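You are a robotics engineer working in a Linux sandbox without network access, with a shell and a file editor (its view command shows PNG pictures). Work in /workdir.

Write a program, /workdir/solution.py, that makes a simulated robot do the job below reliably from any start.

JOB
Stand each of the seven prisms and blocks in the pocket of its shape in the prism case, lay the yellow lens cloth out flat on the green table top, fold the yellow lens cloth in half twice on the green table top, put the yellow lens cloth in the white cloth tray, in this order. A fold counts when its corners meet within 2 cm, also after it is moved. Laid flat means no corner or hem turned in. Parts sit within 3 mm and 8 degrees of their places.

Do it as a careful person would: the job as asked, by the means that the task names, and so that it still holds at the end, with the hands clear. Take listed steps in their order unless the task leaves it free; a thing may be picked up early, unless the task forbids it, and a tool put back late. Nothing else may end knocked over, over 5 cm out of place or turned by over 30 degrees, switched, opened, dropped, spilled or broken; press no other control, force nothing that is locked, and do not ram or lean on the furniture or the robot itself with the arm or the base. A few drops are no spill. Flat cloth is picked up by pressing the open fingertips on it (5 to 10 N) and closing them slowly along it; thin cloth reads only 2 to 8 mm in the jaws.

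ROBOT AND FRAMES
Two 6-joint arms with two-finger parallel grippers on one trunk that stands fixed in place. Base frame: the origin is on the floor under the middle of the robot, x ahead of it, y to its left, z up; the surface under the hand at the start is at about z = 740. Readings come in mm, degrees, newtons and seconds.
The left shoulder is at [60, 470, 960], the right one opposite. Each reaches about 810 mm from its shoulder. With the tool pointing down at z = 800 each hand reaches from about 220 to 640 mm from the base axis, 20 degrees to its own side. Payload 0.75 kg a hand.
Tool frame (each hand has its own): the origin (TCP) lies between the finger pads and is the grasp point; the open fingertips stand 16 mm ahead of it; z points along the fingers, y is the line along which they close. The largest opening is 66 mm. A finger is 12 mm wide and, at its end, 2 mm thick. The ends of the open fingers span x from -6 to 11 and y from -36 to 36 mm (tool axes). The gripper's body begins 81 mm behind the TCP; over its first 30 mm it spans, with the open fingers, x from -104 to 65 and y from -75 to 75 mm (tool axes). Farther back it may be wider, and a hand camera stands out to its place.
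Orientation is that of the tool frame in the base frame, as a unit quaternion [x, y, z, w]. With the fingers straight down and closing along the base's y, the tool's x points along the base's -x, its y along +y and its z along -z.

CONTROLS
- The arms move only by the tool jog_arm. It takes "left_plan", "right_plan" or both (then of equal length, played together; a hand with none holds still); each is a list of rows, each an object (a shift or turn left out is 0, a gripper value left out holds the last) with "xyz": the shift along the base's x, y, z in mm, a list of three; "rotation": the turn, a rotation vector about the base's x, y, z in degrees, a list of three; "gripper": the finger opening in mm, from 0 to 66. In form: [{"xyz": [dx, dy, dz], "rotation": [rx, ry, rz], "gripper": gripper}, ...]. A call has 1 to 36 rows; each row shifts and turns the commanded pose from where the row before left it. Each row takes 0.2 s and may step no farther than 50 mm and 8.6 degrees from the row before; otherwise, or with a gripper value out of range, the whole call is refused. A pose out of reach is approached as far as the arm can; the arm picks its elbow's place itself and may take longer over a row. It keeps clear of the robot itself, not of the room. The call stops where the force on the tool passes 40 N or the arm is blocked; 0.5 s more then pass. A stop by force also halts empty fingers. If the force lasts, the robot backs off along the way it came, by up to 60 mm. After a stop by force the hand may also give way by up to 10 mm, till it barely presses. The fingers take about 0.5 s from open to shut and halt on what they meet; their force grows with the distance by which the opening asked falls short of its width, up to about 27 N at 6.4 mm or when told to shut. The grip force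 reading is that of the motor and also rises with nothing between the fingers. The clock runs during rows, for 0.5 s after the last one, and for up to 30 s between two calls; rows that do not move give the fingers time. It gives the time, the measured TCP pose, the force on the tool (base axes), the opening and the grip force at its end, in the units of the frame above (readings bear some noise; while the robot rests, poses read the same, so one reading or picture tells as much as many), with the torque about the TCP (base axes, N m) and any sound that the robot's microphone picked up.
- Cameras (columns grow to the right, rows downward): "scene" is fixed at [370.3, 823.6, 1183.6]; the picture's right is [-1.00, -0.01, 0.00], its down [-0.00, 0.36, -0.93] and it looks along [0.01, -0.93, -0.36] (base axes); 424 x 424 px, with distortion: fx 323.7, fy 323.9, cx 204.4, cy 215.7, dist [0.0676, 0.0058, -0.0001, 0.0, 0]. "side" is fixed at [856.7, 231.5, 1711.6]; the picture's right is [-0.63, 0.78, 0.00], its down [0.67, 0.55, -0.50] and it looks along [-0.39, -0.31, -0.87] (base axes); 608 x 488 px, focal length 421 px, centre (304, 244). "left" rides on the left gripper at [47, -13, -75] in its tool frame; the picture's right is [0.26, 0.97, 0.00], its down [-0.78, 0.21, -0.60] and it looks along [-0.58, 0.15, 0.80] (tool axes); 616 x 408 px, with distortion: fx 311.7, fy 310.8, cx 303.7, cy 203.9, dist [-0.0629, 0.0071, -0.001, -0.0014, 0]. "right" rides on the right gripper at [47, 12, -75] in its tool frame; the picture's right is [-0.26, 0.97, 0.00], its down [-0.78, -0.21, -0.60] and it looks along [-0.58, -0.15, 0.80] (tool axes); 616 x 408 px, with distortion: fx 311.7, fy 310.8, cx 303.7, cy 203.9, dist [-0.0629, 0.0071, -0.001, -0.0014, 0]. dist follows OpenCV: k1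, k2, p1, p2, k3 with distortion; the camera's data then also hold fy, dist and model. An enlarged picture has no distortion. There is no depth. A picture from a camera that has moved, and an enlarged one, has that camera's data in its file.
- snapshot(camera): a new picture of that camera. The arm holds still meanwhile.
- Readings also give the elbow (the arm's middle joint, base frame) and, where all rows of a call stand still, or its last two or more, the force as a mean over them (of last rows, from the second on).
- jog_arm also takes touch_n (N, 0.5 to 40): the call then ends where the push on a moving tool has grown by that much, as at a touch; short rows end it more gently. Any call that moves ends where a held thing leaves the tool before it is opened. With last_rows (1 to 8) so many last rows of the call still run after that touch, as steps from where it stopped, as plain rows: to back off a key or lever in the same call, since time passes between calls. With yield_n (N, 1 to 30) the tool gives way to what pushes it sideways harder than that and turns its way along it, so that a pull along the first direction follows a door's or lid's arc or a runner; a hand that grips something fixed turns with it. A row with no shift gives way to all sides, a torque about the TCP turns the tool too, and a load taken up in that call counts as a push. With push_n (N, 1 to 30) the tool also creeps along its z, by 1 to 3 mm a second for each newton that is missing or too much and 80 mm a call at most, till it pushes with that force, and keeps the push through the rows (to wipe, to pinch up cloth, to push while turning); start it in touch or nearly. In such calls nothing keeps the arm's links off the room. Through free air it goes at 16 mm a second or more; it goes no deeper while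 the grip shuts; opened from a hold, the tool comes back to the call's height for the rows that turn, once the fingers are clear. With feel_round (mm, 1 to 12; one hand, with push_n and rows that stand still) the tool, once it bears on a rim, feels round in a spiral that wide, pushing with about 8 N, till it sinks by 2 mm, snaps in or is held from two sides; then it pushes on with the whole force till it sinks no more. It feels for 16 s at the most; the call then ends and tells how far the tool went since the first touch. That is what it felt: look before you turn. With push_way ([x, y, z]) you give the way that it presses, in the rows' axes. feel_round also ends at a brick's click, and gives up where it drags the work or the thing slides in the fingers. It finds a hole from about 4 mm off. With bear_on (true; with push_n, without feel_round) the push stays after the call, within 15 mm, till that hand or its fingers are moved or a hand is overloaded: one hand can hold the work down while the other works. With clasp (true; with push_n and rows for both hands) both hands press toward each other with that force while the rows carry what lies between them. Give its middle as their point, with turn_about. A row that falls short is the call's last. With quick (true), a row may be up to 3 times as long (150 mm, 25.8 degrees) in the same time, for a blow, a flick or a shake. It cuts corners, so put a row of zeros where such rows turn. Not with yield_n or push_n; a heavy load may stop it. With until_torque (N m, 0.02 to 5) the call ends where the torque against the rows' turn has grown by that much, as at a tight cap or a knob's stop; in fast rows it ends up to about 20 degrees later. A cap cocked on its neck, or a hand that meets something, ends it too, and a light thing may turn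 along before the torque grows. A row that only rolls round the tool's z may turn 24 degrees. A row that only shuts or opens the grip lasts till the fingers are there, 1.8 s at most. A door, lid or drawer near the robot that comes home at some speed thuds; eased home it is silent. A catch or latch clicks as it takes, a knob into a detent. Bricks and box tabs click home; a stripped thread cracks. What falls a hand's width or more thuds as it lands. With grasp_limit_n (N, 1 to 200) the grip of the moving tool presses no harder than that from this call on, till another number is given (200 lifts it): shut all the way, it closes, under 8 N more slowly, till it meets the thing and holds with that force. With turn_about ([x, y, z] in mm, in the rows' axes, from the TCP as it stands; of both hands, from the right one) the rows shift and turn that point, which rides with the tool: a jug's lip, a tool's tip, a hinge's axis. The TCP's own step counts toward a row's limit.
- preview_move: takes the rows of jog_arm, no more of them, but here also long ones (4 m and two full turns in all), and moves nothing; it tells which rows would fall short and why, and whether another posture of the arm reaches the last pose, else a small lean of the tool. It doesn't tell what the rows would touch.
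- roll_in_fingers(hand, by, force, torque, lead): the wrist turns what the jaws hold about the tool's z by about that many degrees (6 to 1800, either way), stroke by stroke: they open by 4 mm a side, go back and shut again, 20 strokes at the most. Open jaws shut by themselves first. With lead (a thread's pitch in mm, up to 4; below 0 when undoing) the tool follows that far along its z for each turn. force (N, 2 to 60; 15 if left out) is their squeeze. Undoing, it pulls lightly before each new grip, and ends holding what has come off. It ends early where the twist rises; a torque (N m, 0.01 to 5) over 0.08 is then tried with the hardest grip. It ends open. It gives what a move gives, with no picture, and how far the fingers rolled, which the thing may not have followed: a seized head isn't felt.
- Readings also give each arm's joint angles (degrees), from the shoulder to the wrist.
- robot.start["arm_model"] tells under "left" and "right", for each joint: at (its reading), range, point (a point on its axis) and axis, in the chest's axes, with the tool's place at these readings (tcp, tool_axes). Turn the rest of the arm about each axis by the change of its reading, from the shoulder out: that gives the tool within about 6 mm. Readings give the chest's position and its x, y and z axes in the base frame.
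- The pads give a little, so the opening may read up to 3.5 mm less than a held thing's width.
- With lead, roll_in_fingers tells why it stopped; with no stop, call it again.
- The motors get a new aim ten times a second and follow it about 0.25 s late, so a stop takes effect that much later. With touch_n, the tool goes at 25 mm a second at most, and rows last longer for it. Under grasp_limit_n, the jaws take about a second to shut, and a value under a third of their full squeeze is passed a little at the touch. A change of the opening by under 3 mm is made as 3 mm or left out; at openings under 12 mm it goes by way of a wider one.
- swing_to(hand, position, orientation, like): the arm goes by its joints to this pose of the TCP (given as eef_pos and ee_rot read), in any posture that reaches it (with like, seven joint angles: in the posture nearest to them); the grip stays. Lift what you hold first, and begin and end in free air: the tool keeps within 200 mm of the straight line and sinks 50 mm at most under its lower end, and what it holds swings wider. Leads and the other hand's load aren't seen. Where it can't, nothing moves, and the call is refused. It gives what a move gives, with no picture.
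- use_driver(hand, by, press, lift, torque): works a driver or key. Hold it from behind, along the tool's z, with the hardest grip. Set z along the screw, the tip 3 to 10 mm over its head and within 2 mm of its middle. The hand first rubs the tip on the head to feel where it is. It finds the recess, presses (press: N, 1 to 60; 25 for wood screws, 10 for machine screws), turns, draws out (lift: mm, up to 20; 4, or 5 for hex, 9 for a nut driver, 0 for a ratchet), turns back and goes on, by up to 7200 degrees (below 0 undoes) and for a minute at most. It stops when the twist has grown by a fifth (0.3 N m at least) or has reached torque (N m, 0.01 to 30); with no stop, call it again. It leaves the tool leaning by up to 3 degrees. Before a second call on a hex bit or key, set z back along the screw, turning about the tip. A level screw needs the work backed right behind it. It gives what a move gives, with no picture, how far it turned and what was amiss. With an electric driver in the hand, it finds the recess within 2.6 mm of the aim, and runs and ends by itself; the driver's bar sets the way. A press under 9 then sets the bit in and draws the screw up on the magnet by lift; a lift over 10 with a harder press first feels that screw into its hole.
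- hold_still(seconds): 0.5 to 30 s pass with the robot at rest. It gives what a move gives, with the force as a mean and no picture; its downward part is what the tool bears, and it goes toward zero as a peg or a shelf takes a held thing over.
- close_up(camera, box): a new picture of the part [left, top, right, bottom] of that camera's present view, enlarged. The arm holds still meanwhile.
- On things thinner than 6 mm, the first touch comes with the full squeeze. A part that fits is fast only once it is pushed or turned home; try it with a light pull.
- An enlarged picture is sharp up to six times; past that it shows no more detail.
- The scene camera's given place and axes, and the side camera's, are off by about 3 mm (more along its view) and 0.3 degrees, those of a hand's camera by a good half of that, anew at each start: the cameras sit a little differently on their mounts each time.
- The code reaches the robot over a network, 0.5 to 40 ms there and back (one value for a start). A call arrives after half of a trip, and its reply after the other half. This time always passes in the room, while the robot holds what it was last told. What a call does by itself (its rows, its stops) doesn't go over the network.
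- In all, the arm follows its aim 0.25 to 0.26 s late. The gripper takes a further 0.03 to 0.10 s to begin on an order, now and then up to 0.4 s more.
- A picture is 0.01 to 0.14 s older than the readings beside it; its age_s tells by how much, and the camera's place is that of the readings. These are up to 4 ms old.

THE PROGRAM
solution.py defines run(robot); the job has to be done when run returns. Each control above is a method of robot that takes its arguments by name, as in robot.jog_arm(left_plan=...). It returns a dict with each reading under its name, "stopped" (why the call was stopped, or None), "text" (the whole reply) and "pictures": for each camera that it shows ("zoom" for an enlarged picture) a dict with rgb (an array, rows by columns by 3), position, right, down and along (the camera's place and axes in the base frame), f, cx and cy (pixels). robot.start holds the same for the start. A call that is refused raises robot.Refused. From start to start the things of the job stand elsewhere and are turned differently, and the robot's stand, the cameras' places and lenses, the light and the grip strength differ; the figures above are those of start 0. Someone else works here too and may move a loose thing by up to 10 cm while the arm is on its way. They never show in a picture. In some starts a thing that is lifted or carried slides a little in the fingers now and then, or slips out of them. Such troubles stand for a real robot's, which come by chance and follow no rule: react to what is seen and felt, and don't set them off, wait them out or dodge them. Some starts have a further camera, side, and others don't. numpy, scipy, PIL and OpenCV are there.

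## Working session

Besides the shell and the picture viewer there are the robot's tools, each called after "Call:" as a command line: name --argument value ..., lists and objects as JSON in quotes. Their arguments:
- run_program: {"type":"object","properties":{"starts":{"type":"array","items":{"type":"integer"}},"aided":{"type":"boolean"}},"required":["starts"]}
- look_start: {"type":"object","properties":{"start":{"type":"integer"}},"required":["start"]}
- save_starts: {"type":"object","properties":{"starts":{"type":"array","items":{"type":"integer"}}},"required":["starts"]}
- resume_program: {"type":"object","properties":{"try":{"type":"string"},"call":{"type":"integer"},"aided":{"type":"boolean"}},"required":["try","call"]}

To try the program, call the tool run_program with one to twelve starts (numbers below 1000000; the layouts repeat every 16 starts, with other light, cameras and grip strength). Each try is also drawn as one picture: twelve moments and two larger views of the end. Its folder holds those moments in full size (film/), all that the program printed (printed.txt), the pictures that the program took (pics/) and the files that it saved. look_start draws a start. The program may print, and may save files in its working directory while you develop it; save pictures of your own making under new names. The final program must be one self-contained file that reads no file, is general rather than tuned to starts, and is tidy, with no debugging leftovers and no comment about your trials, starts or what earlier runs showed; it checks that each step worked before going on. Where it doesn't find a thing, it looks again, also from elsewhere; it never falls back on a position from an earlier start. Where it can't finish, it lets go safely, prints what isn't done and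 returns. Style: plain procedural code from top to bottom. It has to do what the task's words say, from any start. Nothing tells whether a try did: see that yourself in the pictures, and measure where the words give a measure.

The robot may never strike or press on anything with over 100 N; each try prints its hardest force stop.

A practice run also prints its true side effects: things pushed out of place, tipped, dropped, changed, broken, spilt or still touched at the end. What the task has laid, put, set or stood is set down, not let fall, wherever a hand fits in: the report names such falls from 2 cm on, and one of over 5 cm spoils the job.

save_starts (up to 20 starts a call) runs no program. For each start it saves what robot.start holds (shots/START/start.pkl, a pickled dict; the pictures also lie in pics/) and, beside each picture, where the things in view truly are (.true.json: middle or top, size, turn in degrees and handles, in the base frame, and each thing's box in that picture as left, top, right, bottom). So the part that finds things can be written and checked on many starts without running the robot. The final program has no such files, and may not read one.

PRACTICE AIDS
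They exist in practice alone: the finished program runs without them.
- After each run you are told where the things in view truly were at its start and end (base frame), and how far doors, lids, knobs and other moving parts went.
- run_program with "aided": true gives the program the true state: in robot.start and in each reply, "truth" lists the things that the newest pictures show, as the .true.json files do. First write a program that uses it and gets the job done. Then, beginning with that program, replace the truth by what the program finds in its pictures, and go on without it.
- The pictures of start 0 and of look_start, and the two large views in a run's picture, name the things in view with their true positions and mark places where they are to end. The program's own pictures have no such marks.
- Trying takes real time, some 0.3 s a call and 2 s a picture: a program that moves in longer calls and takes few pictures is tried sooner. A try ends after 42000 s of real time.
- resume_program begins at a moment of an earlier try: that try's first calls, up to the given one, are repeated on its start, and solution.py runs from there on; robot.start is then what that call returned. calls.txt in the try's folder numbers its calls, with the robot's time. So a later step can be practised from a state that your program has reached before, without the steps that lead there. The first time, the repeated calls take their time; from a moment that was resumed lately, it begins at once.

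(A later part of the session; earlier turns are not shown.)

```bash
cd /workdir && cat src/80_fold.py
```

```text
# ---------------------------------------------------------------- handling the cloth

TIP = np.array([0.0, 0.0, 16.0])
ACROSS = {"left": -1.0, "right": 1.0}
# A pinch has one fingertip on the cloth and ploughs a corner or hem up to it with the other. Its tries, in order:
# the opening, how far inside the cloth its middle lies, and how much lower the outer fingertip is, to stay on the table.
CLOTH_PINCHES = {"corner": [(32.0, 9.0, 1.0), (36.0, 14.0, 1.0), (32.0, 23.0, 0.0)],
                 "layers": [(40.0, 13.0, 1.5), (42.0, 15.0, 2.0), (46.0, 17.0, 1.0)],
                 "hem": [(40.0, 13.0, 0.7), (44.0, 17.0, 1.1), (40.0, 27.0, 0.0)]}


def tip(hand):
    return apply(tool(hand), TIP)


def tip_pose(point, yaw, lean):
    """The pose that puts the lower part of the fingertips on a point."""
    R = pointing(yaw, lean)
    return point + UP * 6.0 * abs(R[2, 0]) + np.clip(lean / 6.0, -4.0, 4.0) * bearing(yaw) - R @ TIP, R


def effort(hand, pose):
    """Joints for a pose and how awkward they are; (None, inf) out of reach."""
    q = posture_for(hand, pose)
    if q is None:
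        return None, np.inf
    beyond = np.array([q[1] - 60.0, 48.0 - q[2], abs(q[3]), 40.0 - q[4], abs(q[5]) - 100.0]).clip(0)
    return q, beyond @ [2.0, 1.5, 0.1, 1.0, 0.3]


def arm_points(hand, q):
    """Points on a hand's body and its forearm."""
    pose, (_, elbow, wrist) = tool_at(hand, q), chain(hand, q)
    forearm = [box_corners(point, [25.0] * 3) for point in np.linspace(wrist, elbow, 6)]
    return np.concatenate([apply(pose, BODY_CORNERS), apply(pose, BODY[:, 0]), [apply(pose, TIP)], *forearm])


def apart(ways):
    """How much room both hands leave each other in these stances."""
    for hand, way in ways.items():
        if "points" not in way:
            way["points"] = arm_points(hand, way["q"])
    return min(clearance(ways[a]["pose"], ways[a]["gape"], ways[b]["points"]) for a, b in (HANDS, HANDS[::-1]))


def things():
    """Points on the tray's rim, on the case and on the prisms."""
    rim = along_outline(SQUARE * TRAY_SIDE, 6.0, 0.0)[0]
    return np.concatenate([apply(world["tray"], rim + z * UP) for z in (8.0, TRAY_HEIGHT - 3.0)] + [obstacles(None)])


def stances(hand, options, gape=0.0):
    """From (point, yaw, lean, cost), the ways in which a hand can have its fingertips there; the best first."""
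    ways, points = [], things()
    for point, yaw, lean, cost in options:
        pose = tip_pose(point, yaw, lean)
        q, awkward = effort(hand, pose)
        if q is not None:
            room = clearance(pose, gape, points[np.abs(points - pose[0]).max(axis=1) < 170.0])
            cost += awkward + 0.25 * abs(lean - 15.0) + 3.0 * max(0.0, 14.0 - room)
            if room > 4.0:
                ways.append({"cost": cost, "point": point, "yaw": yaw, "lean": lean, "gape": gape, "pose": pose, "q": q})
    return sorted(ways, key=lambda way: way["cost"])


def joint_stances(options):
    """Choices from each hand's stances that keep the hands apart; the best first."""
    choices = itertools.product(*(ways[:36] for ways in options.values()))
    for choice in sorted(choices, key=lambda ways: sum(way["cost"] for way in ways)):
        if len(choice) == 1 or apart(dict(zip(options, choice))) > 30.0:
            yield dict(zip(options, choice))


def closing_way(corner, yaw):
    """The heading from the outer finger to the inner one."""
    return corner["inward"] + wrap(yaw + 90.0 - corner["inward"], 180.0)


def pinch_point(corner, depth):
    return lifted(corner["at"], TABLE_Z) + depth * bearing(corner["inward"])


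def hover_joints(hand, way):
    """Joints that hold a hand over its stance, so that its camera has the spot in plain view; None out of reach."""
    for back, rise in ((35.0, 70.0), (15.0, 55.0), (0.0, 40.0)):
        point = way["point"] + rise * UP - (back + 0.85 * rise * np.tan(np.radians(way["lean"]))) * bearing(way["yaw"])
        q = joints_for(hand, tip_pose(point, way["yaw"], way["lean"]), way["q"], 0.5)
        if q is not None:
            return q
    return None


def pinch_stances(hand, corner, penalty=lambda yaw: 0.0):
    """Stances for pinching a corner or a spot of a hem; `penalty` weighs the hand's heading."""
    kind = "hem" if corner.get("square") else "layers" if corner.get("plies", 1) > 1 else "corner"
    spread = range(-20, 21, 10) if kind == "hem" else range(-45, 46, 15)
    (gape, depth, drop), found = CLOTH_PINCHES[kind][0], []
    options = [(pinch_point(corner, depth), yaw, lean, 0.1 * abs(off) + penalty(yaw))
               for off, side, lean in itertools.product(spread, (-90, 90), (-30, -15, 0, 15, 30, 40, 47))
               for yaw in [wrap(corner["inward"] + off + side)]]
    for way in stances(hand, options, gape)[:45]:
        way.update(kind=kind, corner=corner, hover=hover_joints(hand, way))
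        way["cost"] += effort(hand, pinch_pose(way, -6.0, drop))[1] - effort(hand, way["pose"])[1]
        found += [way] * bool(way["hover"] is not None and way["cost"] < np.inf)
    return sorted(found, key=lambda way: way["cost"])


def has_cloth(hand):
    return 0.8 < opening(hand) < 14.0


def sharpened(corner, view):
    """A corner as a close view shows it, but no farther off, as a raised one seems to be; None if it is not there."""
    cloth, green, seen = chart([view])
    outline, inward = outline_of(cloth) if cloth.any() else np.zeros((0, 2)), bearing(corner["inward"])[:2]
    outline = outline[(np.linalg.norm(outline - corner["at"], axis=1) < 28.0) & (map_at(depth_in(seen), outline) > 3.0)]
    if corner.get("square"):
        if map_at(green, [corner["at"] + 16.0 * inward])[0] or map_at(cloth, [corner["at"] - 20.0 * inward])[0]:
            return None
        off = np.median((outline - corner["at"]) @ inward) if len(outline) >= 8 else 0.0
        return dict(corner, at=corner["at"] + np.clip(off, -5.0, 5.0) * (abs(off) < 13.0) * inward)
    if len(outline) < 8:
        return None
    away = np.linalg.norm(outline - corner["at"], axis=1)
    found = outline[(outline @ inward + 0.2 * away if corner["angle"] < 140.0 else away).argmin()]
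    sight = unit(corner["at"] - view["pose"][0][:2])
    return dict(corner, at=found - max(0.0, (found - corner["at"]) @ sight - 3.0) * sight)


def inspect(chosen):
    """Take the hands over their stances, and give the corners as seen from there; None if one is not found."""
    swing_all({hand: way["hover"] for hand, way in chosen.items()}, TABLE_Z + 65.0)
    corners = {hand: sharpened(way["corner"], look(hand)) for hand, way in chosen.items()}
    return None if None in corners.values() else corners


def roll_for(way, drop, gape):
    """The turn that makes the outer fingertip lower than the inner one by `drop`."""
    return np.degrees(drop / np.maximum(gape, 14.0))[..., None] * bearing(closing_way(way["corner"], way["yaw"]) - 90.0)


def pinch_pose(way, height, drop):
    """A stance's pose at a height, rolled so that the outer fingertip is the lower one."""
    position, R = tip_pose(way["point"] + height * UP, way["yaw"], way["lean"])
    rolled = to_matrix(roll_for(way, drop, way["gape"])) @ R
    return position + (R - rolled) @ TIP + way["gape"] / 2 * abs(rolled[2, 1]) * UP, rolled


def rub(rows, force, **options):
    """Play each hand's rows while it presses down."""
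    plans = {hand + "_plan": [{}, {}] + own + [{}] for hand, own in rows.items()}
    take_readings(world["robot"].jog_arm(push_n=force, push_way=[0, 0, -1], **plans, **options))


def press_and_close(chosen):
    """Press the open fingertips on the cloth's corners and close them slowly."""
    def poses(height):
        return {hand: pinch_pose(way, height, way["drop"]) for hand, way in chosen.items()}

    high = {hand: shifted(pose, -0.5 * chosen[hand]["lean"] * bearing(chosen[hand]["yaw"])) for hand, pose in poses(42.0).items()}
    move({hand: [high[hand], pose] for hand, pose in poses(13.0).items()}, 15.0, {hand: way["gape"] for hand, way in chosen.items()})
    settle(poses(8.0), 1.5, 2)
    if max(gap(tool(hand), pose)[0] for hand, pose in poses(8.0).items()) > 15.0:
        return
    move({hand: [pose] for hand, pose in poses(-2.0).items()}, 4.0)
    for hand, way in chosen.items():
        way["touch"] = lifted(tip(hand), TABLE_Z) + opening(hand) / 2 * bearing(closing_way(way["corner"], way["yaw"]))
    for _ in range(5):
        plans, rows = {}, int(max(opening(hand) for hand in chosen) / 4.0) + 1
        for hand, way in chosen.items():
            left = opening(hand) * (opening(hand) > 6.0)
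            step = left / rows / 2 * bearing(closing_way(way["corner"], way["yaw"]))
            gapes = np.linspace(left, 0.0, rows + 1)
            plans[hand + "_plan"] = [{"gripper": left}] + [
                {"gripper": float(gape), "xyz": step.tolist(), "rotation": roll.tolist()}
                for gape, roll in zip(gapes[1:], np.diff(roll_for(way, way["drop"], gapes), axis=0))] + [{}, {}]
        reply = take_readings(world["robot"].jog_arm(push_n=7.0, push_way=[0, 0, -1], **plans))
        if not reply["stopped"] and all(opening(hand) < 6.0 or reply[hand + "_gripper_force"] > 12.0 for hand in chosen):
            break
    if any(opening(hand) > 3.5 and world["readings"][hand + "_gripper_force"] < 12.0 for hand in chosen):
        log("EARLY", opening("left"), opening("right"))
        set_grips({hand: 0.0 for hand in chosen}, 3)


def release(hands, gape=24.0):
    """Open the fingers a little and lift them off the cloth."""
    set_grips({hand: gape for hand in hands}, 3)
    move({hand: [shifted(tool(hand), 25.0 * UP - 25.0 * tool(hand)[1][:, 2])] for hand in hands}, 10.0)


def pinch(chosen):
    """Pinch up the cloth at these stances, deeper where a hand misses. Tells whether all hands have got it."""
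    empty = dict(chosen)
    for attempt in range(3):
        corners = inspect(empty)
        if corners is None:
            break
        for hand, way in empty.items():
            gape, depth, drop = CLOTH_PINCHES[way["kind"]][attempt]
            way.update(corner=corners[hand], point=pinch_point(corners[hand], depth), gape=gape, depth=depth, drop=drop)
            world[hand]["stance"] = way
        press_and_close(empty)
        empty = {hand: way for hand, way in empty.items() if not has_cloth(hand) or opening(hand) < 1.25}
        if not empty:
            return True
        release(empty)
    if len(empty) < len(chosen):
        release([hand for hand in chosen if hand not in empty])
    return False


def plan_way(ways, yaws, start):
    """Poses that lead the fingertips through points, near the headings wished for, with the hands leaning as their
    reach needs. Gives them and the last stances, or None."""
    poses, last = {hand: [] for hand in ways}, start
    for k in range(len(next(iter(ways.values())))):
        choices = {}
        for hand, way in ways.items():
            yaw, lean, most = last[hand]["yaw"], last[hand]["lean"], min(47.0 + 0.4 * (way[k][2] - TABLE_Z), 85.0)
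            choices[hand] = stances(hand, [
                (way[k], yaw + spin, min(lean + tilt, most), 0.15 * (abs(spin) + abs(tilt)) + 0.4 * abs(wrap(yaw + spin - yaws[hand][k])))
                for spin in (-80, -50, -30, -15, -5, 0, 5, 15, 30, 50, 80) for tilt in (-40, -25, -10, 0, 10, 25, 40)
                if -36.0 < lean + tilt <= most + 10.0])
        last = next(joint_stances(choices), None)
        if last is None:
            return None
        for hand, way in last.items():
            poses[hand].append(way["pose"])
    return poses, last


def lead(ways, yaws, speed=25.0):
    """Lead the fingertips through points. Tells whether they got through, still holding the cloth."""
    plan = plan_way(ways, yaws, {hand: world[hand]["stance"] for hand in ways})
    if plan is None or not all(has_cloth(hand) for hand in ways):
        return False
    for hand in ways:
        world[hand]["stance"] = plan[1][hand]
    return move(plan[0], speed) and all(has_cloth(hand) for hand in ways)


def bar():
    """Middle, heading from right to left, and length of the line between the fingertips of both hands."""
    line = tip("left") - tip("right")
    return (tip("left") + tip("right")) / 2, heading(line), np.linalg.norm(line)


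def lead_bar(steps, speed=25.0):
    """Lead the line between the fingertips through steps like those of bar(); the hands turn with it."""
    ways = {hand: [middle + side * length * bearing(angle) for middle, angle, length in steps]
            for hand, side in zip(HANDS, (0.5, -0.5))}
    return lead(ways, {hand: [angle + world[hand]["to bar"] for _, angle, _ in steps] for hand in HANDS}, speed)


def stretch(middle, angle, length, most):
    """Draw the hands apart till the cloth holds them back. Gives the length at which it is just taut."""
    while length < most and lead_bar([(middle, angle, length + 9.0)], 10.0):
        length += 9.0
        taut = bar()[2]
        if taut < length - 6.0:
            lead_bar([(middle, angle, 2 * taut - length - 6.0)], 10.0)
            return taut - 6.0
    return length


def draping(end, out, hang, room=np.inf):
    """The fingertips' way down that trails a hanging cloth onto the table, to lie from `end` along `out`.

    It begins no farther from `end` than `room` times the hanging length.
    """
    steps = [(1.34, 1.2), (1.22, 1.03), (0.97, 0.88), (0.6, 0.55), (0.25, 0.2), (0.08, 0.04), (0.0, 0.0)]
    return [np.maximum(end + hang * min(x, room) * out + (hang * z + 7.0) * UP, [205.0, -np.inf, 0.0]) for x, z in steps]


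def lay_down(end, out, across):
    """Lift the cloth by both hands, draw it taut and trail it onto the table. Tells whether it went well."""
    middle, angle, length = bar()
    for hand in HANDS:
        world[hand]["to bar"] = world[hand]["stance"]["yaw"] - angle
    top = draping(end, out, 280.0, 0.7)[0]
    rise = [(lifted(middle + t * (top - middle), TABLE_Z + z * (top[2] - TABLE_Z)), angle + t * wrap(across - angle),
             length - 6.0) for t, z in ((0.0, 0.15), (0.05, 0.4), (0.2, 0.7), (0.45, 0.9), (0.7, 1.0), (1.0, 1.0))]
    if not lead_bar(rise):
        return False
    length = stretch(top, across, length - 6.0, 340.0)
    return any(lead_bar([(point, across, length) for point in draping(end, out, 280.0, room)])
               for room in (1.34, 1.24, 1.14, 1.04, 0.9, 0.7))


def trail(hand, way, yaw):
    """Lift the cloth by one hand till it hangs free, and trail it down this way. Tells whether it went well."""
    first = tip(hand)
    rise = [lifted(first + t * (way[0] - first), max(first[2], TABLE_Z + z * (way[0][2] - TABLE_Z)))
            for t, z in ((0.0, 0.13), (0.0, 0.4), (0.1, 0.65), (0.3, 0.9), (0.7, 1.0))]
    return lead({hand: rise + way}, {hand: [yaw] * len(rise + way)})


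def trail_across(hand, place):
    """Trail the cloth along a free strip of the table that both hands reach. Gives its direction, or None."""
    blocked, lanes, shoulder = cKDTree(things()[things()[:, 0] > 200.0, :2]), [], world[hand]["shoulder"]
    for angle, x, y in itertools.product(range(0, 360, 15), (-30, 0, 30, 60), range(-90, 91, 30)):
        out = bearing(angle)
        lane = place[0] + [x, y, 0.0] + np.outer(np.linspace(-190.0, 190.0, 17), out)
        cost = (130.0 - blocked.query(lane[:, :2])[0].min()).clip(0) + 4.0 * (265.0 - lane[:, 0].min()).clip(0)
        reach = np.linalg.norm([(lane[0] - shoulder)[:2], (draping(lane[0], out, 360.0)[0] - shoulder)[:2]], axis=1)
        cost += 1.5 * (reach - [680.0, 720.0]).clip(0).sum() + 0.3 * abs(lane[8, 1]) + 0.3 * abs(abs(out[1]) * 100.0 - 70.0)
        lanes.append((cost, lane[0], out))
    lanes.sort(key=lambda lane: lane[0])
    for (_, end, out), room in itertools.product(lanes[:12:4] + lanes[20:200:30], (1.34, 1.15, 0.95)):
        if has_cloth(hand) and trail(hand, draping(end, out, 360.0, room), heading(end - shoulder)):
            return out
    return None


def put_down(place):
    """Set down whatever the hands still hold, and let go of it."""
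    holding = [hand for hand in HANDS if has_cloth(hand)]
    if holding and tip(holding[-1])[2] > TABLE_Z + 30.0:
        hand = max(holding, key=opening)
        other, holding = HANDS[hand == "left"], [hand]
        release([other], 66.0)
        swing(other, rest(other))
        if trail_across(hand, place) is None and has_cloth(hand):
            outward = heading(place[0] - world[hand]["shoulder"])
            low = stances(hand, [(place[0] + 20.0 * UP - back * bearing(outward), outward, lean, back)
                                 for lean in (0, 15, 30, 45) for back in (0.0, 60.0, 120.0)])
            if low:
                swing(hand, low[0]["q"], TABLE_Z + 200.0, 25.0)
    if holding:
        release(holding)


def push_tray(travel):
    """Slide the tray to the right or to the left, with the open right fingers at the middle of its side."""
    middle, way = world["tray"][0], world["tray"][1][:, 1] * np.sign(travel[1])
    first, last = (lifted(point - TRAY_SIDE / 2 * way, TABLE_Z + 8.0) for point in (middle - 28.0 * way, middle + travel - 3.0 * way))
    points = (first + 60.0 * UP, first, first + 17.0 * way, last, last - 15.0 * way + 60.0 * UP)
    for lean, side in itertools.product((0, 15, -15, 30), (0, 180)):
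        poses = [tip_pose(point, heading(way) + side, lean) for point in points]
        joints = [posture_for("right", pose) for pose in poses]
        if all(q is not None for q in joints) and np.ptp(joints, axis=0).max() < 75.0:
            return swing("right", joints[0], grip=60.0) and all(move({"right": [pose]}, 12.0) for pose in poses[1:])
    return False
```

```bash
cd /workdir && cat src/82_stroke.py src/85_spread.py
```

```text
# ---------------------------------------------------------------- sliding and smoothing the cloth

# One step of two fingertips that walk along the cloth, row by row: the hand's tilt, its advance and its opening.
FINGER_STEP = [(8, 0.0, 14), (8, 0.0, 14), (8, 4.5, 23), (8, 4.5, 23), (0, 4.5, 23), (0, 4.5, 23),
               (-8, 4.5, 23), (-8, 4.5, 23), (-8, 9.0, 14), (-8, 9.0, 14), (0, 9.0, 14)]


def slide_off(hands, shifts):
    return move({hand: [shifted(tool(hand), shift) for shift in shifts] for hand in hands}, 10.0)


def rows_through(poses):
    return [{"xyz": (b[0] - a[0]).round(3).tolist(), "rotation": to_rotvec(b[1] @ a[1].T).round(3).tolist()}
            for a, b in zip(poses, poses[1:])]


def rocked(pose, rotvec):
    """A pose turned about its fingertips."""
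    R = to_matrix(rotvec) @ pose[1]
    return pose[0] + (pose[1] - R) @ TIP, R


def come_down(chosen):
    """Bring the hands over their stances and set them down gently."""
    def poses(height):
        return {hand: shifted(way["pose"], height * UP) for hand, way in chosen.items()}

    over = {hand: posture_for(hand, pose, 0.0) for hand, pose in poses(45.0).items()}
    swing_all({hand: q for hand, q in over.items() if q is not None}, TABLE_Z + 45.0, max(way["gape"] for way in chosen.values()))
    settle(poses(10.0), 1.5, 2)
    move({hand: [pose] for hand, pose in poses(0.0).items()}, 4.0)


def riding_stances(hand, frames, yaws, gape):
    """Stances on the origin of the first of some frames, from which a hand can go along with it to the others."""
    ways = stances(hand, [(frames[0][0] + 2.0 * UP, yaw, lean, 2.0 * k)
                          for k, yaw in enumerate(yaws) for lean in (-30, -15, 0, 15, 30, 40, 47)], gape)
    points = things()
    for way in ways:
        way["own"] = compose(inverse(frames[0]), way["pose"])
        for pose in [shifted(way["pose"], 45.0 * UP)] + [shifted(compose(frame, way["own"]), -4.0 * UP) for frame in frames[1:]]:
            way["cost"] += effort(hand, pose)[1] if clearance(pose, gape, points) > 5.0 else np.inf
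    return sorted((way for way in ways if way["cost"] < np.inf), key=lambda way: way["cost"])


def slide(first, last, spots):
    """Slide the cloth from one pose to another, with the fingertips of the left and the right hand on two spots of it.
    Tells whether they reach that far."""
    count = min(int(np.max(np.divide(gap(first, last), (8.0, 3.5)))) + 1, 33)
    spots, frames, options = np.c_[spots, [0.0, 0.0]], {}, {}
    for hand, spot in zip(HANDS, spots):
        taut = 3.0 * unit(spot - spots.mean(axis=0))
        frames[hand] = [compose(blend(first, last, t), (spot + t * taut, np.eye(3))) for t in np.linspace(0.0, 1.0, count + 1)]
        stages = [frames[hand][k] for k in (0, count // 2, count)]
        outward = heading(first[1] @ stages[1][1].T @ (stages[1][0] - world[hand]["shoulder"]))
        options[hand] = riding_stances(hand, stages, outward + np.array([0.0, -20.0, 20.0, -40.0, 40.0]), 50.0)
    chosen = next(joint_stances(options), None)
    if chosen is None:
        log("NO SLIDE", first[0], last[0], spots[0], {h: len(w) for h, w in options.items()})
        return False
    come_down(chosen)
    rub({hand: rows_through([compose(frame, way["own"]) for frame in frames[hand]]) for hand, way in chosen.items()}, 2.0)
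    probe("slid", [])
    world["cloth"] = last[0]
    slide_off(HANDS, [40.0 * UP])
    return True


def draw(first, last):
    """Draw the open cloth from one pose to another by its leading part, as pushing would wrinkle it."""
    lead = np.clip(4.0 * (last[0] - first[0]) @ first[1][:, 0], -65.0, 85.0)
    return any(slide(first, last, [(share * lead, 105.0), (share * lead, -105.0)]) for share in (1.0, 0.7, 0.3))


def swivel(first, angle):
    """Turn the open cloth on its place, in two stages."""
    place, spot = world["place"], 120.0 * bearing(90.0 - angle / 4)[:2]
    return all(slide(pose, (place[0], turn(2, 0.53 * angle)), [spot, -spot]) for pose in (first, place))


def scrape(first):
    """Let the cloth's near hem hang over the table's edge and draw it back, which unrolls what is tucked under there."""
    place = world["place"]
    over = np.array([world["edge"] + CLOTH_SIDE / 2 - 58.0, place[0][1], TABLE_Z]), place[1]
    return world["edge"] > 210.0 and draw(first, over) and draw(shifted(over, [8.0, 0.0, 0.0]), shifted(place, [15.0, 0.0, 0.0]))


def treading_stances(hand, corner):
    """Stances from which a hand's fingertips can walk outward over a corner; the best first."""
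    stages, ways = [(np.array([depth, 0.0, 0.0]), turn(1, tilt)) for depth, tilt in ((56, 0), (56, 8), (56, -8), (10, 8), (10, -8))], []
    for off in (0.0, -12.0, 12.0, -24.0, 24.0, -36.0, 36.0):
        frame = frame_of(dict(corner, inward=corner["inward"] + off))
        ways += [dict(way, axes=frame[1].T, cost=way["cost"] + abs(off)) for way in riding_stances(
            hand, [compose(frame, stage) for stage in stages], corner["inward"] + off + np.array([-90.0, 90.0]), 14.0)]
    return sorted(ways, key=lambda way: way["cost"])


def tread(corners):
    """Press corners flat: the fingertips of a hand walk outward over each, one stepping on while the other bears."""
    options = {hand: treading_stances(hand, corner) for hand, corner in corners.items()}
    chosen = next((ways for hands in [corners] + [[hand] for hand in corners]
                   for ways in joint_stances({hand: options[hand] for hand in hands})), None)
    log("  tread", chosen and {h: (round(w["yaw"]), w["lean"]) for h, w in chosen.items()})
    if chosen is None:
        return
    step_aside(hand for hand in HANDS if hand not in chosen)
    come_down(chosen)
    rows = {}
    for hand, way in chosen.items():
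        inward, axis, _ = way["axes"]
        rows[hand] = rows_through([way["pose"]] + [shifted(rocked(way["pose"], tilt * axis), -out * inward) for tilt, out, _ in FINGER_STEP])
        for k in (2, 8):
            rows[hand][k]["gripper"] = FINGER_STEP[k][2]
    for _ in range(2):
        rub({hand: 3 * own for hand, own in rows.items()}, 3.0)
    probe("trod", chosen)
    slide_off(chosen, [40.0 * UP])


def open_corners(outline):
    """The corners of a cloth that lies open, though maybe not flat, counter-clockwise from the far left; else None."""
    if outline is None:
        return None
    quad = quadrangle(outline, 0.0)
    if area_of(outline) < 0.87 * CLOTH_SIDE ** 2 or np.abs(sides_of(quad) - 283.0).max() > 32.0:
        return None
    corners = [corner_of(outline, quad, k) for k in range(4)]
    log("OPEN", [(round(c["short"]), round(c["blunt"])) for c in corners], sides_of(quad).round())
    return corners if all(-12.0 < corner["short"] < 36.0 for corner in corners) else None


def doubtful_hems(corners, slack):
    """For the left, near, right and far hem: whether it or one of its corners may be turned in."""
    blunt = np.array([corner["blunt"] + 0.5 * corner["short"] > 15.0 + slack for corner in corners])
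    short = sides_of([corner["at"] for corner in corners]) < CLOTH_SIDE - 13.0 - slack
    return blunt | np.roll(blunt, -1) | np.roll(short, 1) | np.roll(short, -1)


def flatten(corners, slack):
    """Rid the open cloth of turned-in corners and hems. Tells whether it lies flat then.

    All corners are pressed flat; each hem that is still in doubt is turned toward the robot and drawn over the table's edge.
    """
    scraped, rough = np.zeros(4, bool), [(0, 3), (1, 2)]
    for _ in range(16):
        doubtful, pose = doubtful_hems(corners, slack), pose_of(np.array([corner["at"] for corner in corners]))
        due = doubtful & ~scraped
        log("FLATTEN", doubtful * 1, scraped * 1, rough)
        if rough:
            tread({hand: corners[k] for hand, k in zip(HANDS, rough.pop())})
        elif not due.any():
            return not doubtful.any()
        elif due[1]:
            scraped[1], rough = True, [(1, 2)]
            if not scrape(pose):
                return False
        else:
            way = -1 if due[2] and not due[0] else 1
            scraped = np.roll(scraped, way)
            if not swivel(pose, 90.0 * way):
                return False
        corners = open_corners(see_cloth())
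        if corners is None:
            break
    return False


# ---------------------------------------------------------------- spreading the cloth

def spot_on(outline, k, doubt):
    """A point of an outline, described like a corner."""
    ahead, behind = outline[(k + 12) % len(outline)] - outline[k], outline[k - 12] - outline[k]
    angle = (heading(behind) - heading(ahead)) % 360.0
    return {"at": outline[k], "inward": heading(ahead) + angle / 2, "angle": angle, "doubt": doubt}


def likely_corners(outline, last):
    """An outline's corners, with less doubt on those that the last lay makes likely to be the cloth's own."""
    corners, is_open = corners_along(outline), area_of(outline) > 0.72 * CLOTH_SIDE ** 2
    known = [(spot, doubt) for spot, doubt in last["held"] if doubt < 12.0 or is_open]
    if last["out"] is not None:
        known.append((outline[(outline @ last["out"][:2]).argmax()], 0.0))
    for spot, doubt in known:
        near = [corner for corner in corners if np.linalg.norm(corner["at"] - spot[:2]) < 32.0]
        if not near:
            near = [spot_on(outline, np.linalg.norm(outline - spot[:2], axis=1).argmin(), 40.0)]
            corners += near
        corner = min(near, key=lambda corner: corner["doubt"])
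        corner["doubt"] = corner["doubt"] + 20.0 if is_open and doubt else 1.0 + 0.2 * min(corner["doubt"], 40.0)
    for corner in corners:
        corner["doubt"] += 25.0 * sum(np.linalg.norm(corner["at"] - spot) < 40.0 for spot in last["missed"])
    return corners


def pairs_along(outline, corners, spent):
    """Pairs of spots on an outline that may be neighbouring corners of the cloth, with their doubt; the best first."""
    pairs = []
    for first in sorted(corners, key=lambda corner: corner["doubt"])[:4]:
        within = np.linalg.norm(outline - first["at"], axis=1) < 0.85 * CLOTH_SIDE
        for second in corners + [spot_on(outline, k, 50.0) for k in np.flatnonzero(within != np.roll(within, 1))]:
            span = np.linalg.norm(first["at"] - second["at"])
            doubt = first["doubt"] + min(second["doubt"], 50.0) + 0.15 * max(0.0, 275.0 - span) + 1.5 * max(0.0, span - 298.0)
            if spent and all(min(np.linalg.norm(c["at"] - spot[:2]) for spot in spent) < 55.0 for c in (first, second)):
                doubt += 70.0
            if span > 150.0 and first["doubt"] < min(second["doubt"], 35.0):
                pairs.append((doubt, first, second))
    return sorted(pairs, key=lambda pair: pair[0])


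def trailing(outline, left, right):
    """1 if the cloth lies beyond the line between two spots, as the robot sees it; -1 if it lies before it."""
    return 1.0 if (outline.mean(axis=0) - right["at"]) @ bearing(heading(left["at"] - right["at"]) - 90.0)[:2] > 0 else -1.0


def turned_stances(pair, out):
    """Stances for both hands on a pair of spots that suit them also when the cloth has been trailed along `out`."""
    line, across = pair[0]["at"] - pair[1]["at"], world["place"][1][:, 1]
    options = {}
    for hand, corner, side in zip(HANDS, pair, (0.5, -0.5)):
        end = world["place"][0] - CLOTH_SIDE / 2 * out + side * np.linalg.norm(line) * across
        outward = heading(end - world[hand]["shoulder"]) - heading(across) + heading(line)
        options[hand] = pinch_stances(hand, corner, lambda yaw: 0.25 * max(0.0, abs(wrap(yaw - outward)) - 45.0))
    return next(joint_stances(options), None)


def opening_hold(outline, last):
    """The stances from which a crumpled cloth is likeliest to open, of both hands or else of one, or None; and the way
    in which both hands are to trail it."""
    corners, spent = likely_corners(outline, last), [spot for spot, _ in last["held"]]
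    if len(spent) == 1 and last["out"] is not None:
        spent.append(outline[(outline @ last["out"][:2]).argmax()])
    best, (ahead, across, _) = (110.0, None, None), world["place"][1].T
    for doubt, *pair in pairs_along(outline, corners, spent)[:6]:
        for left, right in (pair, pair[::-1]):
            twist, out = abs(wrap(heading(left["at"] - right["at"]) - heading(across))), trailing(outline, left, right) * ahead
            chosen = twist < 125.0 and doubt < best[0] and turned_stances((left, right), out)
            if chosen:
                cost = doubt + 0.05 * twist + 0.2 * sum(way["cost"] for way in chosen.values())
                best = min(best, (cost, chosen, out), key=lambda option: option[0])
    if best[1] is None:
        for corner, hand in itertools.product(corners, HANDS):
            for way in pinch_stances(hand, corner)[:1]:
                best = min(best, (corner["doubt"] + 0.3 * way["cost"] - 1e3, {hand: way}, None), key=lambda option: option[0])
    return best[1:]


def hang_and_lay(chosen, out, last):
    """Pinch the cloth at these stances, let it hang and trail it onto its place. Gives a record of that lay."""
    place = world["place"]
    step_aside(hand for hand in HANDS if hand not in chosen)
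    if not pinch(chosen):
        return dict(last, missed=last["missed"] + [way["corner"]["at"] for way in chosen.values()])
    if len(chosen) == 1:
        out = trail_across(*chosen, place)
    elif not lay_down(place[0] - (CLOTH_SIDE / 2 - 15.0) * out + 10.0 * place[1][:, 0], out, heading(place[1][:, 1])):
        out = None
    held = [(tip(hand), way["corner"]["doubt"]) for hand, way in chosen.items()]
    put_down(place)
    world["cloth"] = place[0]
    return {"held": [] if out is None else held, "out": out, "missed": []}


def spread_cloth():
    """Hang the cloth from spots ever nearer to two of its corners till it lies open, and flatten it. Tells whether it
    lies flat."""
    last, slack = {"held": [], "out": None, "missed": []}, 0.0
    for _ in range(16):
        outline = see_cloth()
        world["last"] = last
        checkpoint("w%d" % _)
        corners = open_corners(outline)
        if corners:
            if flatten(corners, slack):
                return True
            outline, last, slack = see_cloth(), {"held": [], "out": None, "missed": []}, slack + 3.0
        chosen, out = (None, None) if outline is None else opening_hold(outline, last)
        log("CHOSE", chosen and {h: (w["corner"]["at"].round().tolist(), round(w["corner"]["doubt"])) for h, w in chosen.items()})
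        if chosen is None:
            return False
        last = hang_and_lay(chosen, out, last)
    return False
```

```bash
cd /workdir && cat src/70_cloth.py
```

```text
# ---------------------------------------------------------------- seeing the cloth and the tray

CLOTH_SIDE, TRAY_SIDE, TRAY_HEIGHT = 290.0, 210.0, 25.0
MAP_STEP = 2.0
MAP = grid_on((150, -800), (950, 600), MAP_STEP, TABLE_Z + 1.5)
SQUARE = np.array([[1.0, 1], [-1, 1], [-1, -1], [1, -1]]) / 2


def cloth_mask(view):
    r, g, b = np.moveaxis(cv2.GaussianBlur(view["rgb"], (0, 0), 0.6) + 4.0, -1, 0).clip(1.0)
    return (r * g > 3.0 * b * b) & (r > 0.9 * g) & (r < 1.55 * g) & (g > 35)


def largest_patch(mask):
    labels = ndimage.label(mask)[0]
    return ndimage.binary_fill_holes(labels == 1 + np.bincount(labels.ravel(), minlength=2)[1:].argmax())


def depth_in(region):
    """How far each cell of the map lies inside a region; below zero outside it."""
    inner, outer = (cv2.distanceTransform(part.astype(np.uint8), cv2.DIST_L2, 5) for part in (region, ~region))
    return (inner - outer - np.where(region, 0.5, -0.5)).clip(-500, 500) * MAP_STEP


def map_at(values, points):
    cells = (np.asarray(points, float)[..., :2] - MAP[0, 0, :2]) / MAP_STEP
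    return ndimage.map_coordinates(values, [cells[..., 1], cells[..., 0]], order=1, mode="nearest")


def region_of(polygon):
    cells = (np.asarray(polygon)[:, :2] - MAP[0, 0, :2]) / MAP_STEP * 16
    return cv2.fillPoly(np.zeros(MAP.shape[:2], np.uint8), [cells.round().astype(np.int32)], 1, shift=4) > 0


def outline_of(region):
    """Points round a region of the map, counter-clockwise and 2 mm apart."""
    contours = cv2.findContours(region.astype(np.uint8), cv2.RETR_EXTERNAL, cv2.CHAIN_APPROX_NONE)[0]
    line = max(contours, key=len)[::-1, 0] * MAP_STEP + MAP[0, 0, :2]
    line = ndimage.gaussian_filter1d(line, 0.8, axis=0, mode="wrap")
    line = np.r_[line, line[:1]]
    marks = np.r_[0.0, np.cumsum(np.linalg.norm(np.diff(line, axis=0), axis=1))]
    return np.array([np.interp(np.arange(0.0, marks[-1] - 1.0, 2.0), marks, axis) for axis in line.T]).T


def rectangle(place, length, width):
    """The corners of a level rectangle round a pose, counter-clockwise from its far left one."""
    return apply(place, np.c_[SQUARE * [length, width], np.zeros(4)])


def swing_all(goals, floor=TABLE_Z + 70.0, grip=66.0):
    """Take hands through free air to their joints, together."""
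    tracks = {hand: swing_track(hand, q, floor, ()) for hand, q in goals.items()}
    follow(pace(tracks, 45.0), {hand: [grip] for hand in goals})
    return all(gap(tool(hand), tool_at(hand, q))[0] < 15.0 or swing(hand, q, floor) for hand, q in goals.items())


def rest(hand):
    return posture_for(hand, (world[hand]["shoulder"] + [280.0, 0.0, 60.0], pointing(0.0, 15.0)))


def step_aside(hands):
    for hand in hands:
        if np.abs(world[hand]["q"] - rest(hand)).max() > 5.0:
            swing(hand, rest(hand))


def reach_to(hand, point):
    return np.linalg.norm(np.asarray(point)[..., :2] - world[hand]["shoulder"][:2], axis=-1)


def watch(spot):
    """Pictures of a spot of the table from high above, taken by the hands that are near enough."""
    target, goals = lifted(spot, TABLE_Z), {}
    near = sorted(HANDS, key=lambda hand: reach_to(hand, target))
    near = near if reach_to(near[1], target) <= 770.0 else near[:1]
    for hand in near:
        outward = heading(target - world[hand]["shoulder"])
        options = (viewpoint(hand, target, distance, sight_line(outward, tilt), (305, 95 + 50 * len(near)), outward)
                   for distance, tilt in ((510.0, 18.0), (460.0, 5.0), (435.0, -8.0), (380.0, -15.0)))
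        goals[hand] = next((q for q in options if q is not None), None)
    near = [hand for hand in near if goals[hand] is not None]
    if len(near) == 2 and apart({hand: {"q": q, "pose": tool_at(hand, q), "gape": 66.0} for hand, q in goals.items()}) < 30.0:
        near = near[:1]
    swing_all({hand: goals[hand] if hand in near else rest(hand) for hand in HANDS})
    return [look(hand) for hand in near]


def chart(views):
    """Maps of the cloth, of the bare table and of all that the views show."""
    yellow, seen = share_seen(views, [cloth_mask(view) for view in views], MAP)
    green = share_seen(views, [table_and_glass(view)[0] for view in views], MAP)[0]
    return largest_patch(yellow > np.maximum(0.3, 1.1 * green)), green > 0.3, seen > 0.5


def see_cloth():
    """The cloth's outline, from as many views as it takes to see all of it; None if it is nowhere on the table."""
    views, spot, outline = [], world["cloth"], None
    elsewhere = [(450, -50), (520, -380), (520, 250), (680, -250), (420, -600), (420, 550)]
    for _ in range(7):
        views += watch(spot)
        cloth, _, seen = chart(views)
        if cloth.sum() * MAP_STEP ** 2 < 5000.0:
            spot = elsewhere[0]
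            elsewhere = elsewhere[1:] + [spot]
            continue
        outline, world["cloth"] = outline_of(cloth), MAP[cloth].mean(axis=0)
        cut = outline[map_at(depth_in(seen), outline) < 3.0]
        if len(cut) < 3:
            break
        spot = cut[np.linalg.norm(cut - spot[:2], axis=1).argmax()]
    return outline


def area_of(outline):
    return cv2.contourArea(outline.astype(np.float32))


def four_corners(outline, out):
    """An outline's corners as a rectangle's, counter-clockwise from the far left one as seen along the heading `out`."""
    yaw = out + wrap(cv2.minAreaRect(outline.astype(np.float32))[2] - out, 90.0)
    return [{"at": outline[(outline @ bearing(yaw + angle)[:2]).argmax()], "inward": yaw + angle + 180.0, "angle": 90.0}
            for angle in (45.0, 135.0, 225.0, 315.0)]


def shape_of(outline, corners):
    """The lengths of the left, near, right and far side between four corners, and how far the outline strays from them."""
    points = np.array([corner["at"] for corner in corners])
    stray = max(abs(cv2.pointPolygonTest(points.astype(np.float32), point, True)) for point in outline.tolist())
    return np.linalg.norm(np.roll(points, -1, axis=0) - points, axis=1), stray


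def quadrangle(outline, out):
    """Where straight lines along an outline's four sides meet, counter-clockwise from the far left as seen along `out`."""
    ends, lines = np.array([corner["at"] for corner in four_corners(outline, out)]), []
    for first, last in zip(ends, np.roll(ends, -1, axis=0)):
        length, along = np.linalg.norm(last - first), unit(last - first)
        x, y = np.array([along, [-along[1], along[0]]]) @ (outline - (first + last) / 2).T
        own = (np.abs(x) < 0.5 * length - 14.0) & (np.abs(y) < 35.0)
        dx, dy, *point = cv2.fitLine((outline[own] if own.sum() > 5 else np.array([first, last])).astype(np.float32),
                                     cv2.DIST_HUBER, 1.5, 0.01, 0.01).ravel()
        lines.append([-dy, dx, dy * point[0] - dx * point[1]])
    meetings = np.cross(np.roll(lines, 1, axis=0), lines)
    return meetings[:, :2] / (meetings[:, 2:] + 1e-9)


def on_side(quad, side, share=0.5):
    """A spot on the left, near, right or far side (0 to 3) of a quadrangle, described like a corner."""
    first, last = quad[side], quad[(side + 1) % 4]
    return {"at": first + share * (last - first), "inward": heading(last - first) + 90.0, "angle": 180.0, "square": True}


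def corner_of(outline, quad, k):
    """A corner of the cloth's quadrangle, with how far the cloth stops short of it and how blunt it is there."""
    inward = heading(unit(quad[k - 1] - quad[k]) + unit(quad[(k + 1) % 4] - quad[k]))
    depth, across = ((outline - quad[k]) @ turn(2, inward)[:2, :2]).T
    return {"at": quad[k], "inward": inward, "angle": 90.0, "short": depth.min(), "blunt": np.ptp(across[depth < depth.min() + 9.0]) - 18.0}


def frame_of(spot):
    return lifted(spot["at"], TABLE_Z), turn(2, spot["inward"])


def pose_of(quad):
    return lifted(quad.mean(axis=0), TABLE_Z), turn(2, heading(quad[0] + quad[3] - quad[1] - quad[2]))


def sides_of(quad):
    return np.linalg.norm(np.roll(quad, -1, axis=0) - quad, axis=1)


def find_tray(views):
    """The pose of the tray's floor, by matching a white square on the green; None if the views do not show it."""
    greens = [table_and_glass(view)[0] for view in views]
    whites = [(view["rgb"].min(axis=2) > 85) & ~green & ~cloth_mask(view) for view, green in zip(views, greens)]
    white, green = (share_seen(views, masks, MAP + (TRAY_HEIGHT - 4.0) * UP)[0] for masks in (whites, greens))
    evidence, half, best = np.float32(white * (MAP[..., 0] > 200.0) - green), 90, (0.0, None)
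    for yaw in np.arange(-45.0, 45.0, 1.5):
        pattern = np.zeros((2 * half + 1, 2 * half + 1), np.float32)
        for side, value in ((TRAY_SIDE + 40.0, -1.0), (TRAY_SIDE, 1.0), (TRAY_SIDE - 70.0, 0.3)):
            corners = (SQUARE @ turn(2, yaw)[:2, :2].T * side / MAP_STEP + half) * 16
            cv2.fillPoly(pattern, [corners.round().astype(np.int32)], value, shift=4)
        _, score, _, (x, y) = cv2.minMaxLoc(cv2.filter2D(evidence, -1, pattern / np.abs(pattern).sum()))
        if score > best[0]:
            best = (score, (lifted(MAP[y, x], TABLE_Z + 3.0), turn(2, yaw)))
    return best[1] if best[0] > 0.4 else None


def corners_along(outline):
    """The convex corners of an outline, each with its place, inward bisector and angle."""
    def angles(reach):
        ahead, behind = np.roll(outline, -reach, axis=0) - outline, np.roll(outline, reach, axis=0) - outline
        return np.degrees(np.arctan2(behind[:, 1], behind[:, 0]) - np.arctan2(ahead[:, 1], ahead[:, 0])) % 360, ahead

    wide, ahead = angles(14)
    fine = angles(6)[0]
    blunt = wide + fine
    peaks = np.flatnonzero((blunt == ndimage.minimum_filter1d(blunt, 21, mode="wrap")) & (wide < 150))
    return [{"at": outline[k], "inward": heading(ahead[k]) + wide[k] / 2, "angle": wide[k],
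             "doubt": abs(wide[k] - 92.0) + 0.7 * abs(fine[k] - 98.0)} for k in peaks]


def choose_place(room):
    """The pose at which the flat cloth has room on the table, within reach of both hands."""
    clear = depth_in(~region_of(rectangle(world["case"], *2 * CASE_HALF[:2])))
    middles = grid_on((390, -220), (425, 5), 5.0, TABLE_Z).reshape(-1, 1, 3)
    rim = middles + along_outline(SQUARE * 295.0, 20.0, 0.0)[0]
    nearest = map_at(clear, rim).min(axis=1)
    cost = 2.0 * (30.0 - map_at(room, rim[:, rim[0, :, 0] > 280.0]).min(axis=1)).clip(0)
    cost += 3.0 * (30.0 - nearest).clip(0) + 0.3 * (70.0 - nearest).clip(0) - 0.5 * middles[:, 0, 0]
    reach = reach_to("left", middles + [147.0, 147.0, 0.0])[:, 0]
    cost += 0.1 * reach + 0.4 * (reach - 670.0).clip(0) + 10.0 * (reach - 700.0).clip(0)
    return middles[cost.argmin(), 0], np.eye(3)
```

```bash
cd /workdir && cat dev/dry.py; cat /tmp/t.py; cat dev/hooks.py dev/trace.py dev/e73.py; cat src/30_see.py | head -80
```

```text
exec(open('/workdir/dev/off.py').read())
def log(*a): print('    ',*a)
def probe(*a): pass
def checkpoint(*a): pass
def result(*a): pass
def follow(paths,grips=None,**o):
    for h,p in paths.items():
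        world[h]['q']=np.array(p[-1])
        if grips and h in grips: world['readings'][h+'_opening']=grips[h][-1]
    return True
_st=straight_track
def straight_track(*a,**k):
    r=_st(*a,**k)
    if r is None and len(a)<3: print('   !! no track',a[0],a[1][-1][0].round())
    return r
class Rob:
    def jog_arm(s,**k):
        for h in HANDS:
            rows=k.get(h+'_plan')
            if rows:
                assert len(rows)<=36; p,R=tool(h)
                for r in rows:
                    json.dumps(r); p=p+r.get('xyz',[0,0,0]); R=to_matrix(r.get('rotation',[0,0,0]))@R
                    assert np.linalg.norm(r.get('rotation',0))<=8.6
                    if 'gripper' in r: world['readings'][h+'_opening']=max(r['gripper'],2.0)
                    q=joints_for(h,(p,R),margin=0)
                    if q is None: print('   !! rub out of reach',h,p); break
                    world[h]['q']=q
def take_readings(r,c=None): return r
def setup(run):
    L=load(run); world['robot']=Rob(); world['readings']={'left_opening':66.,'right_opening':66.}; world.setdefault('edge',230.)
    for h in HANDS: world[h]['q']=rest(h)
    return L
def sq(c,w=290.,d=290.): return rectangle((np.array(c,float),np.eye(3)),d,w)[:,:2]
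exec(open('/workdir/dev/dry.py').read())
def rel(*a): pass
def find_tip(*a): return None
def inspect(ch):
    swing_all({hand: way["hover"] for hand, way in ch.items()}, TABLE_Z + 65.0); return {h:w['corner'] for h,w in ch.items()}
def take_readings(r,c=None): return {'stopped':None}
def cs(q): return [corner_of(q,q,k) for k in range(4)]
for run in ('097_start32','097_start35','097_start46','097_start34','097_start47'):
    setup(run); p=world['place'][0]; print(run,p,world['tray'][0].round(),round(heading(world['tray'][1][:,0])))
    print(fold_over(cs(sq(p)),1)); g=np.maximum(p,[395.0, -120.0, 0.0])
    print('slide',slide((world['cloth'],np.eye(3)),(g,turn(2,-90)),np.outer([1,-1],[-40.,90.])))
    print(fold_over(cs(sq(g,145.)),2)); print(stow(cs(sq(world['cloth'],145.,145.))[3]))


# ================= DEV HOOKS (not in the final program)
import pickle as _pk, time as _tm, traceback as _tb
VERBOSE=False; _out=[]; VIEWS=[]; MOVES=[]; TRUTH={}
def log(*a):
    if not _out: _out.append(open('out.txt','w'))
    np.set_printoptions(precision=2,suppress=True,linewidth=200)
    _out[0].write('[%d %.0fs] '%(_Rob.n,world.get('readings',{}).get('clock',0))+' '.join(('%.2f'%x if isinstance(x,float) else str(x)) for x in a)+'\n'); _out[0].flush()
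class _Rob:
    n=0
    def __init__(s,r): s.r=r; s.start=r.start; s.Refused=r.Refused; s.note(r.start)
    def note(s,o):
        for t in o.get('truth') or []: TRUTH[t['name']]=t
    def __getattr__(s,name):
        def f(**k):
            o=getattr(s.r,name)(**k); _Rob.n+=1; s.note(o)
            if o.get('stopped'): log('STOPPED',name,o['stopped'][:150])
            if k.get('push_n') and VERBOSE: log('TEXT',o['text'][:900].replace('\n',' | '))
            for key in o:
                if 'short' in key: log('SHORT',key,str(o[key])[:150])
            return o
        return f
_look=look
def look(camera,around=None):
    v=_look(camera,around); v['n']=_Rob.n
    VIEWS.append(dict(v,rgb=cv2.imencode('.png',v['rgb'].astype(np.uint8))[1],tag=world.get('tag'),truth=dict(TRUTH)))
    return v
_follow=follow
def follow(paths,grips=None,**o):
    before={h:(world[h]['q'].copy(),world[h]['slack'].copy()) for h in paths}
    r=_follow(paths,grips,**o)
    for h in paths: MOVES.append((h,before[h],np.array(paths[h]),world[h]['q'].copy(),r,o))
    return r
def dump():
    _pk.dump(dict(views=VIEWS,moves=MOVES,world={k:v for k,v in world.items() if k not in('robot','readings')},truth=TRUTH,ckpt=CKPT),open('log.pkl','wb'))
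def dev_run(robot,fn):
    try: fn(_Rob(robot))
    except Exception: log(_tb.format_exc()); print("EXC",_tb.format_exc()[-200:])
    finally: log('cpu',_tm.process_time()); dump()
CKPT={}
def checkpoint(name):
    w={k:v for k,v in world.items() if k not in('robot','surveyed','lenses')}
    w['readings']={k:v for k,v in w['readings'].items() if k not in('pictures','truth')}
    w['lenses']={c:dict(v,rgb=v['rgb'].shape) for c,v in world['lenses'].items()}
    CKPT[name]=(_Rob.n,_pk.dumps(w)); log('CHECKPOINT',name,_Rob.n)
def restore(robot,blob):
    import base64,zlib
    n,b=_pk.loads(zlib.decompress(base64.b64decode(blob))); world.update(_pk.loads(b)); _Rob.n=n; world['robot']=robot
    for v in world['lenses'].values(): v['rgb']=np.zeros(v['rgb'],np.float32)
def _short(x):
    if isinstance(x,tuple) and len(x)==2 and isinstance(x[0],np.ndarray) and x[0].shape==(3,) and getattr(x[1],'shape',0)==(3,3):
        return '<%s tilt%.0f yaw%.0f>'%(np.round(x[0],1).tolist(),np.degrees(np.arccos(np.clip(x[1][2,2],-1,1))),heading(x[1][:,0]))
    if isinstance(x,(tuple,list)): return '('+', '.join(_short(y) for y in x[:6])+')'
    if isinstance(x,dict): return 'view' if 'rgb' in x else '{'+', '.join(k[:6]+':'+_short(v) for k,v in x.items())+'}'
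    if isinstance(x,np.ndarray): return str(np.round(x,1).tolist()) if x.size<13 else 'arr'+str(x.shape)
    if isinstance(x,(float,np.floating)): return '%.2f'%x
    return str(x)[:40]
_depth=[0]
def trace(*names,args=3):
    for n in names:
        def mk(n,f):
            def g(*a,**k):
                _depth[0]+=1
                try: r=f(*a,**k)
                finally: _depth[0]-=1
                log('  '*_depth[0]+n,_short(a[:args]),'->',_short(r),'open %.1f %.1f'%(opening('left'),opening('right')))
                return r
            return g
        globals()[n]=mk(n,globals()[n])
def main(robot):
    prepare(robot); cloth_job()


# ---------------------------------------------------------------- pictures

def as_view(picture):
    """A picture free of distortion, with its camera's pose and lens."""
    rgb, focal = np.asarray(picture["rgb"]), float(picture["f"])
    centre = np.array([picture["cx"], picture["cy"]]) - 0.5
    if picture.get("dist") is not None:
        lens = np.array([[focal, 0, centre[0]], [0, picture.get("fy", focal), centre[1]], [0, 0, 1.0]])
        plain = np.array([[focal, 0, centre[0]], [0, focal, centre[1]], [0, 0, 1.0]])
        maps = cv2.initUndistortRectifyMap(lens, np.asarray(picture["dist"], float), None, plain,
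                                           rgb.shape[1::-1], cv2.CV_32FC1)
        rgb = cv2.remap(rgb, *maps, cv2.INTER_CUBIC, borderMode=cv2.BORDER_REPLICATE)
    u, _, vt = np.linalg.svd(np.array([picture["right"], picture["down"], picture["along"]], float).T)
    return {"rgb": rgb.astype(np.float32), "focal": focal, "centre": centre,
            "pose": (np.array(picture["position"], float), u @ vt)}


def project(view, points):
    local = (np.asarray(points, float) - view["pose"][0]) @ view["pose"][1]
    return local[..., :2] / np.maximum(local[..., 2:], 1e-3) * view["focal"] + view["centre"]


def on_plane(view, pixels, z):
    """Where the rays through these pixels meet the height z."""
    flat = (np.asarray(pixels, float) - view["centre"]) / view["focal"]
    rays = np.concatenate([flat, np.ones_like(flat[..., :1])], axis=-1) @ view["pose"][1].T
    return view["pose"][0] + rays * (z - view["pose"][0][2]) / np.minimum(rays[..., 2:], -1e-3)


def inside(view, pixels, border=0.0):
    height, width = view["rgb"].shape[:2]
    return np.all((pixels >= border) & (pixels <= np.array([width, height]) - 1 - border), axis=-1)


def sample(image, pixels):
    """Values of an image at a two-dimensional array of pixels; zero outside."""
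    pixels = np.clip(pixels, -1e4, 1e4).astype(np.float32)
    return cv2.remap(image.astype(np.float32, copy=False), pixels[..., 0], pixels[..., 1], cv2.INTER_LINEAR)


def bare_view(camera):
    """What a camera would see now, without taking the picture."""
    view = dict(world["lenses"][camera])
    if camera in HANDS:
        view["pose"] = compose(tool(camera), camera_mount(camera))
    return view


def look(camera, around=None):
    """Take a picture, enlarged on the points `around` if any are given."""
    whole, box = bare_view(camera), None
    if around is not None:
        size, pixels = np.array(whole["rgb"].shape[1::-1]), project(whole, around)
        low, high = np.clip(pixels.min(axis=0), 0, size), np.clip(pixels.max(axis=0), 0, size)
        half = size * max(((high - low) / size).max(), 1 / 6) / 2
        middle = np.clip((low + high) / 2, half, size - half)
        if half[0] < 0.42 * size[0]:
            box = [int(round(v)) for v in np.r_[middle - half, middle + half]]
    if box is None:
        view = as_view(world["robot"].snapshot(camera=camera)["pictures"][camera])
    else:
        view = as_view(world["robot"].close_up(camera=camera, box=box)["pictures"]["zoom"])
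    view["camera"] = camera
    if camera in HANDS:
        view.update(pose=whole["pose"], q=world[camera]["q"].copy(), opening=opening(camera))
    return view


def grid_on(low, high, step, z):
    """Points on a level plane: rows run along y, columns along x."""
    x, y = np.meshgrid(np.arange(low[0], high[0], step), np.arange(low[1], high[1], step))
    return np.stack([x, y, np.full_like(x, z)], axis=-1)


def edge_normals(view, points, tangents):
    """Pixels of points on edges, and the edges' normals in the picture."""
    pixels = project(view, points)
    along = unit(project(view, points + 0.1 * tangents) - pixels)
```

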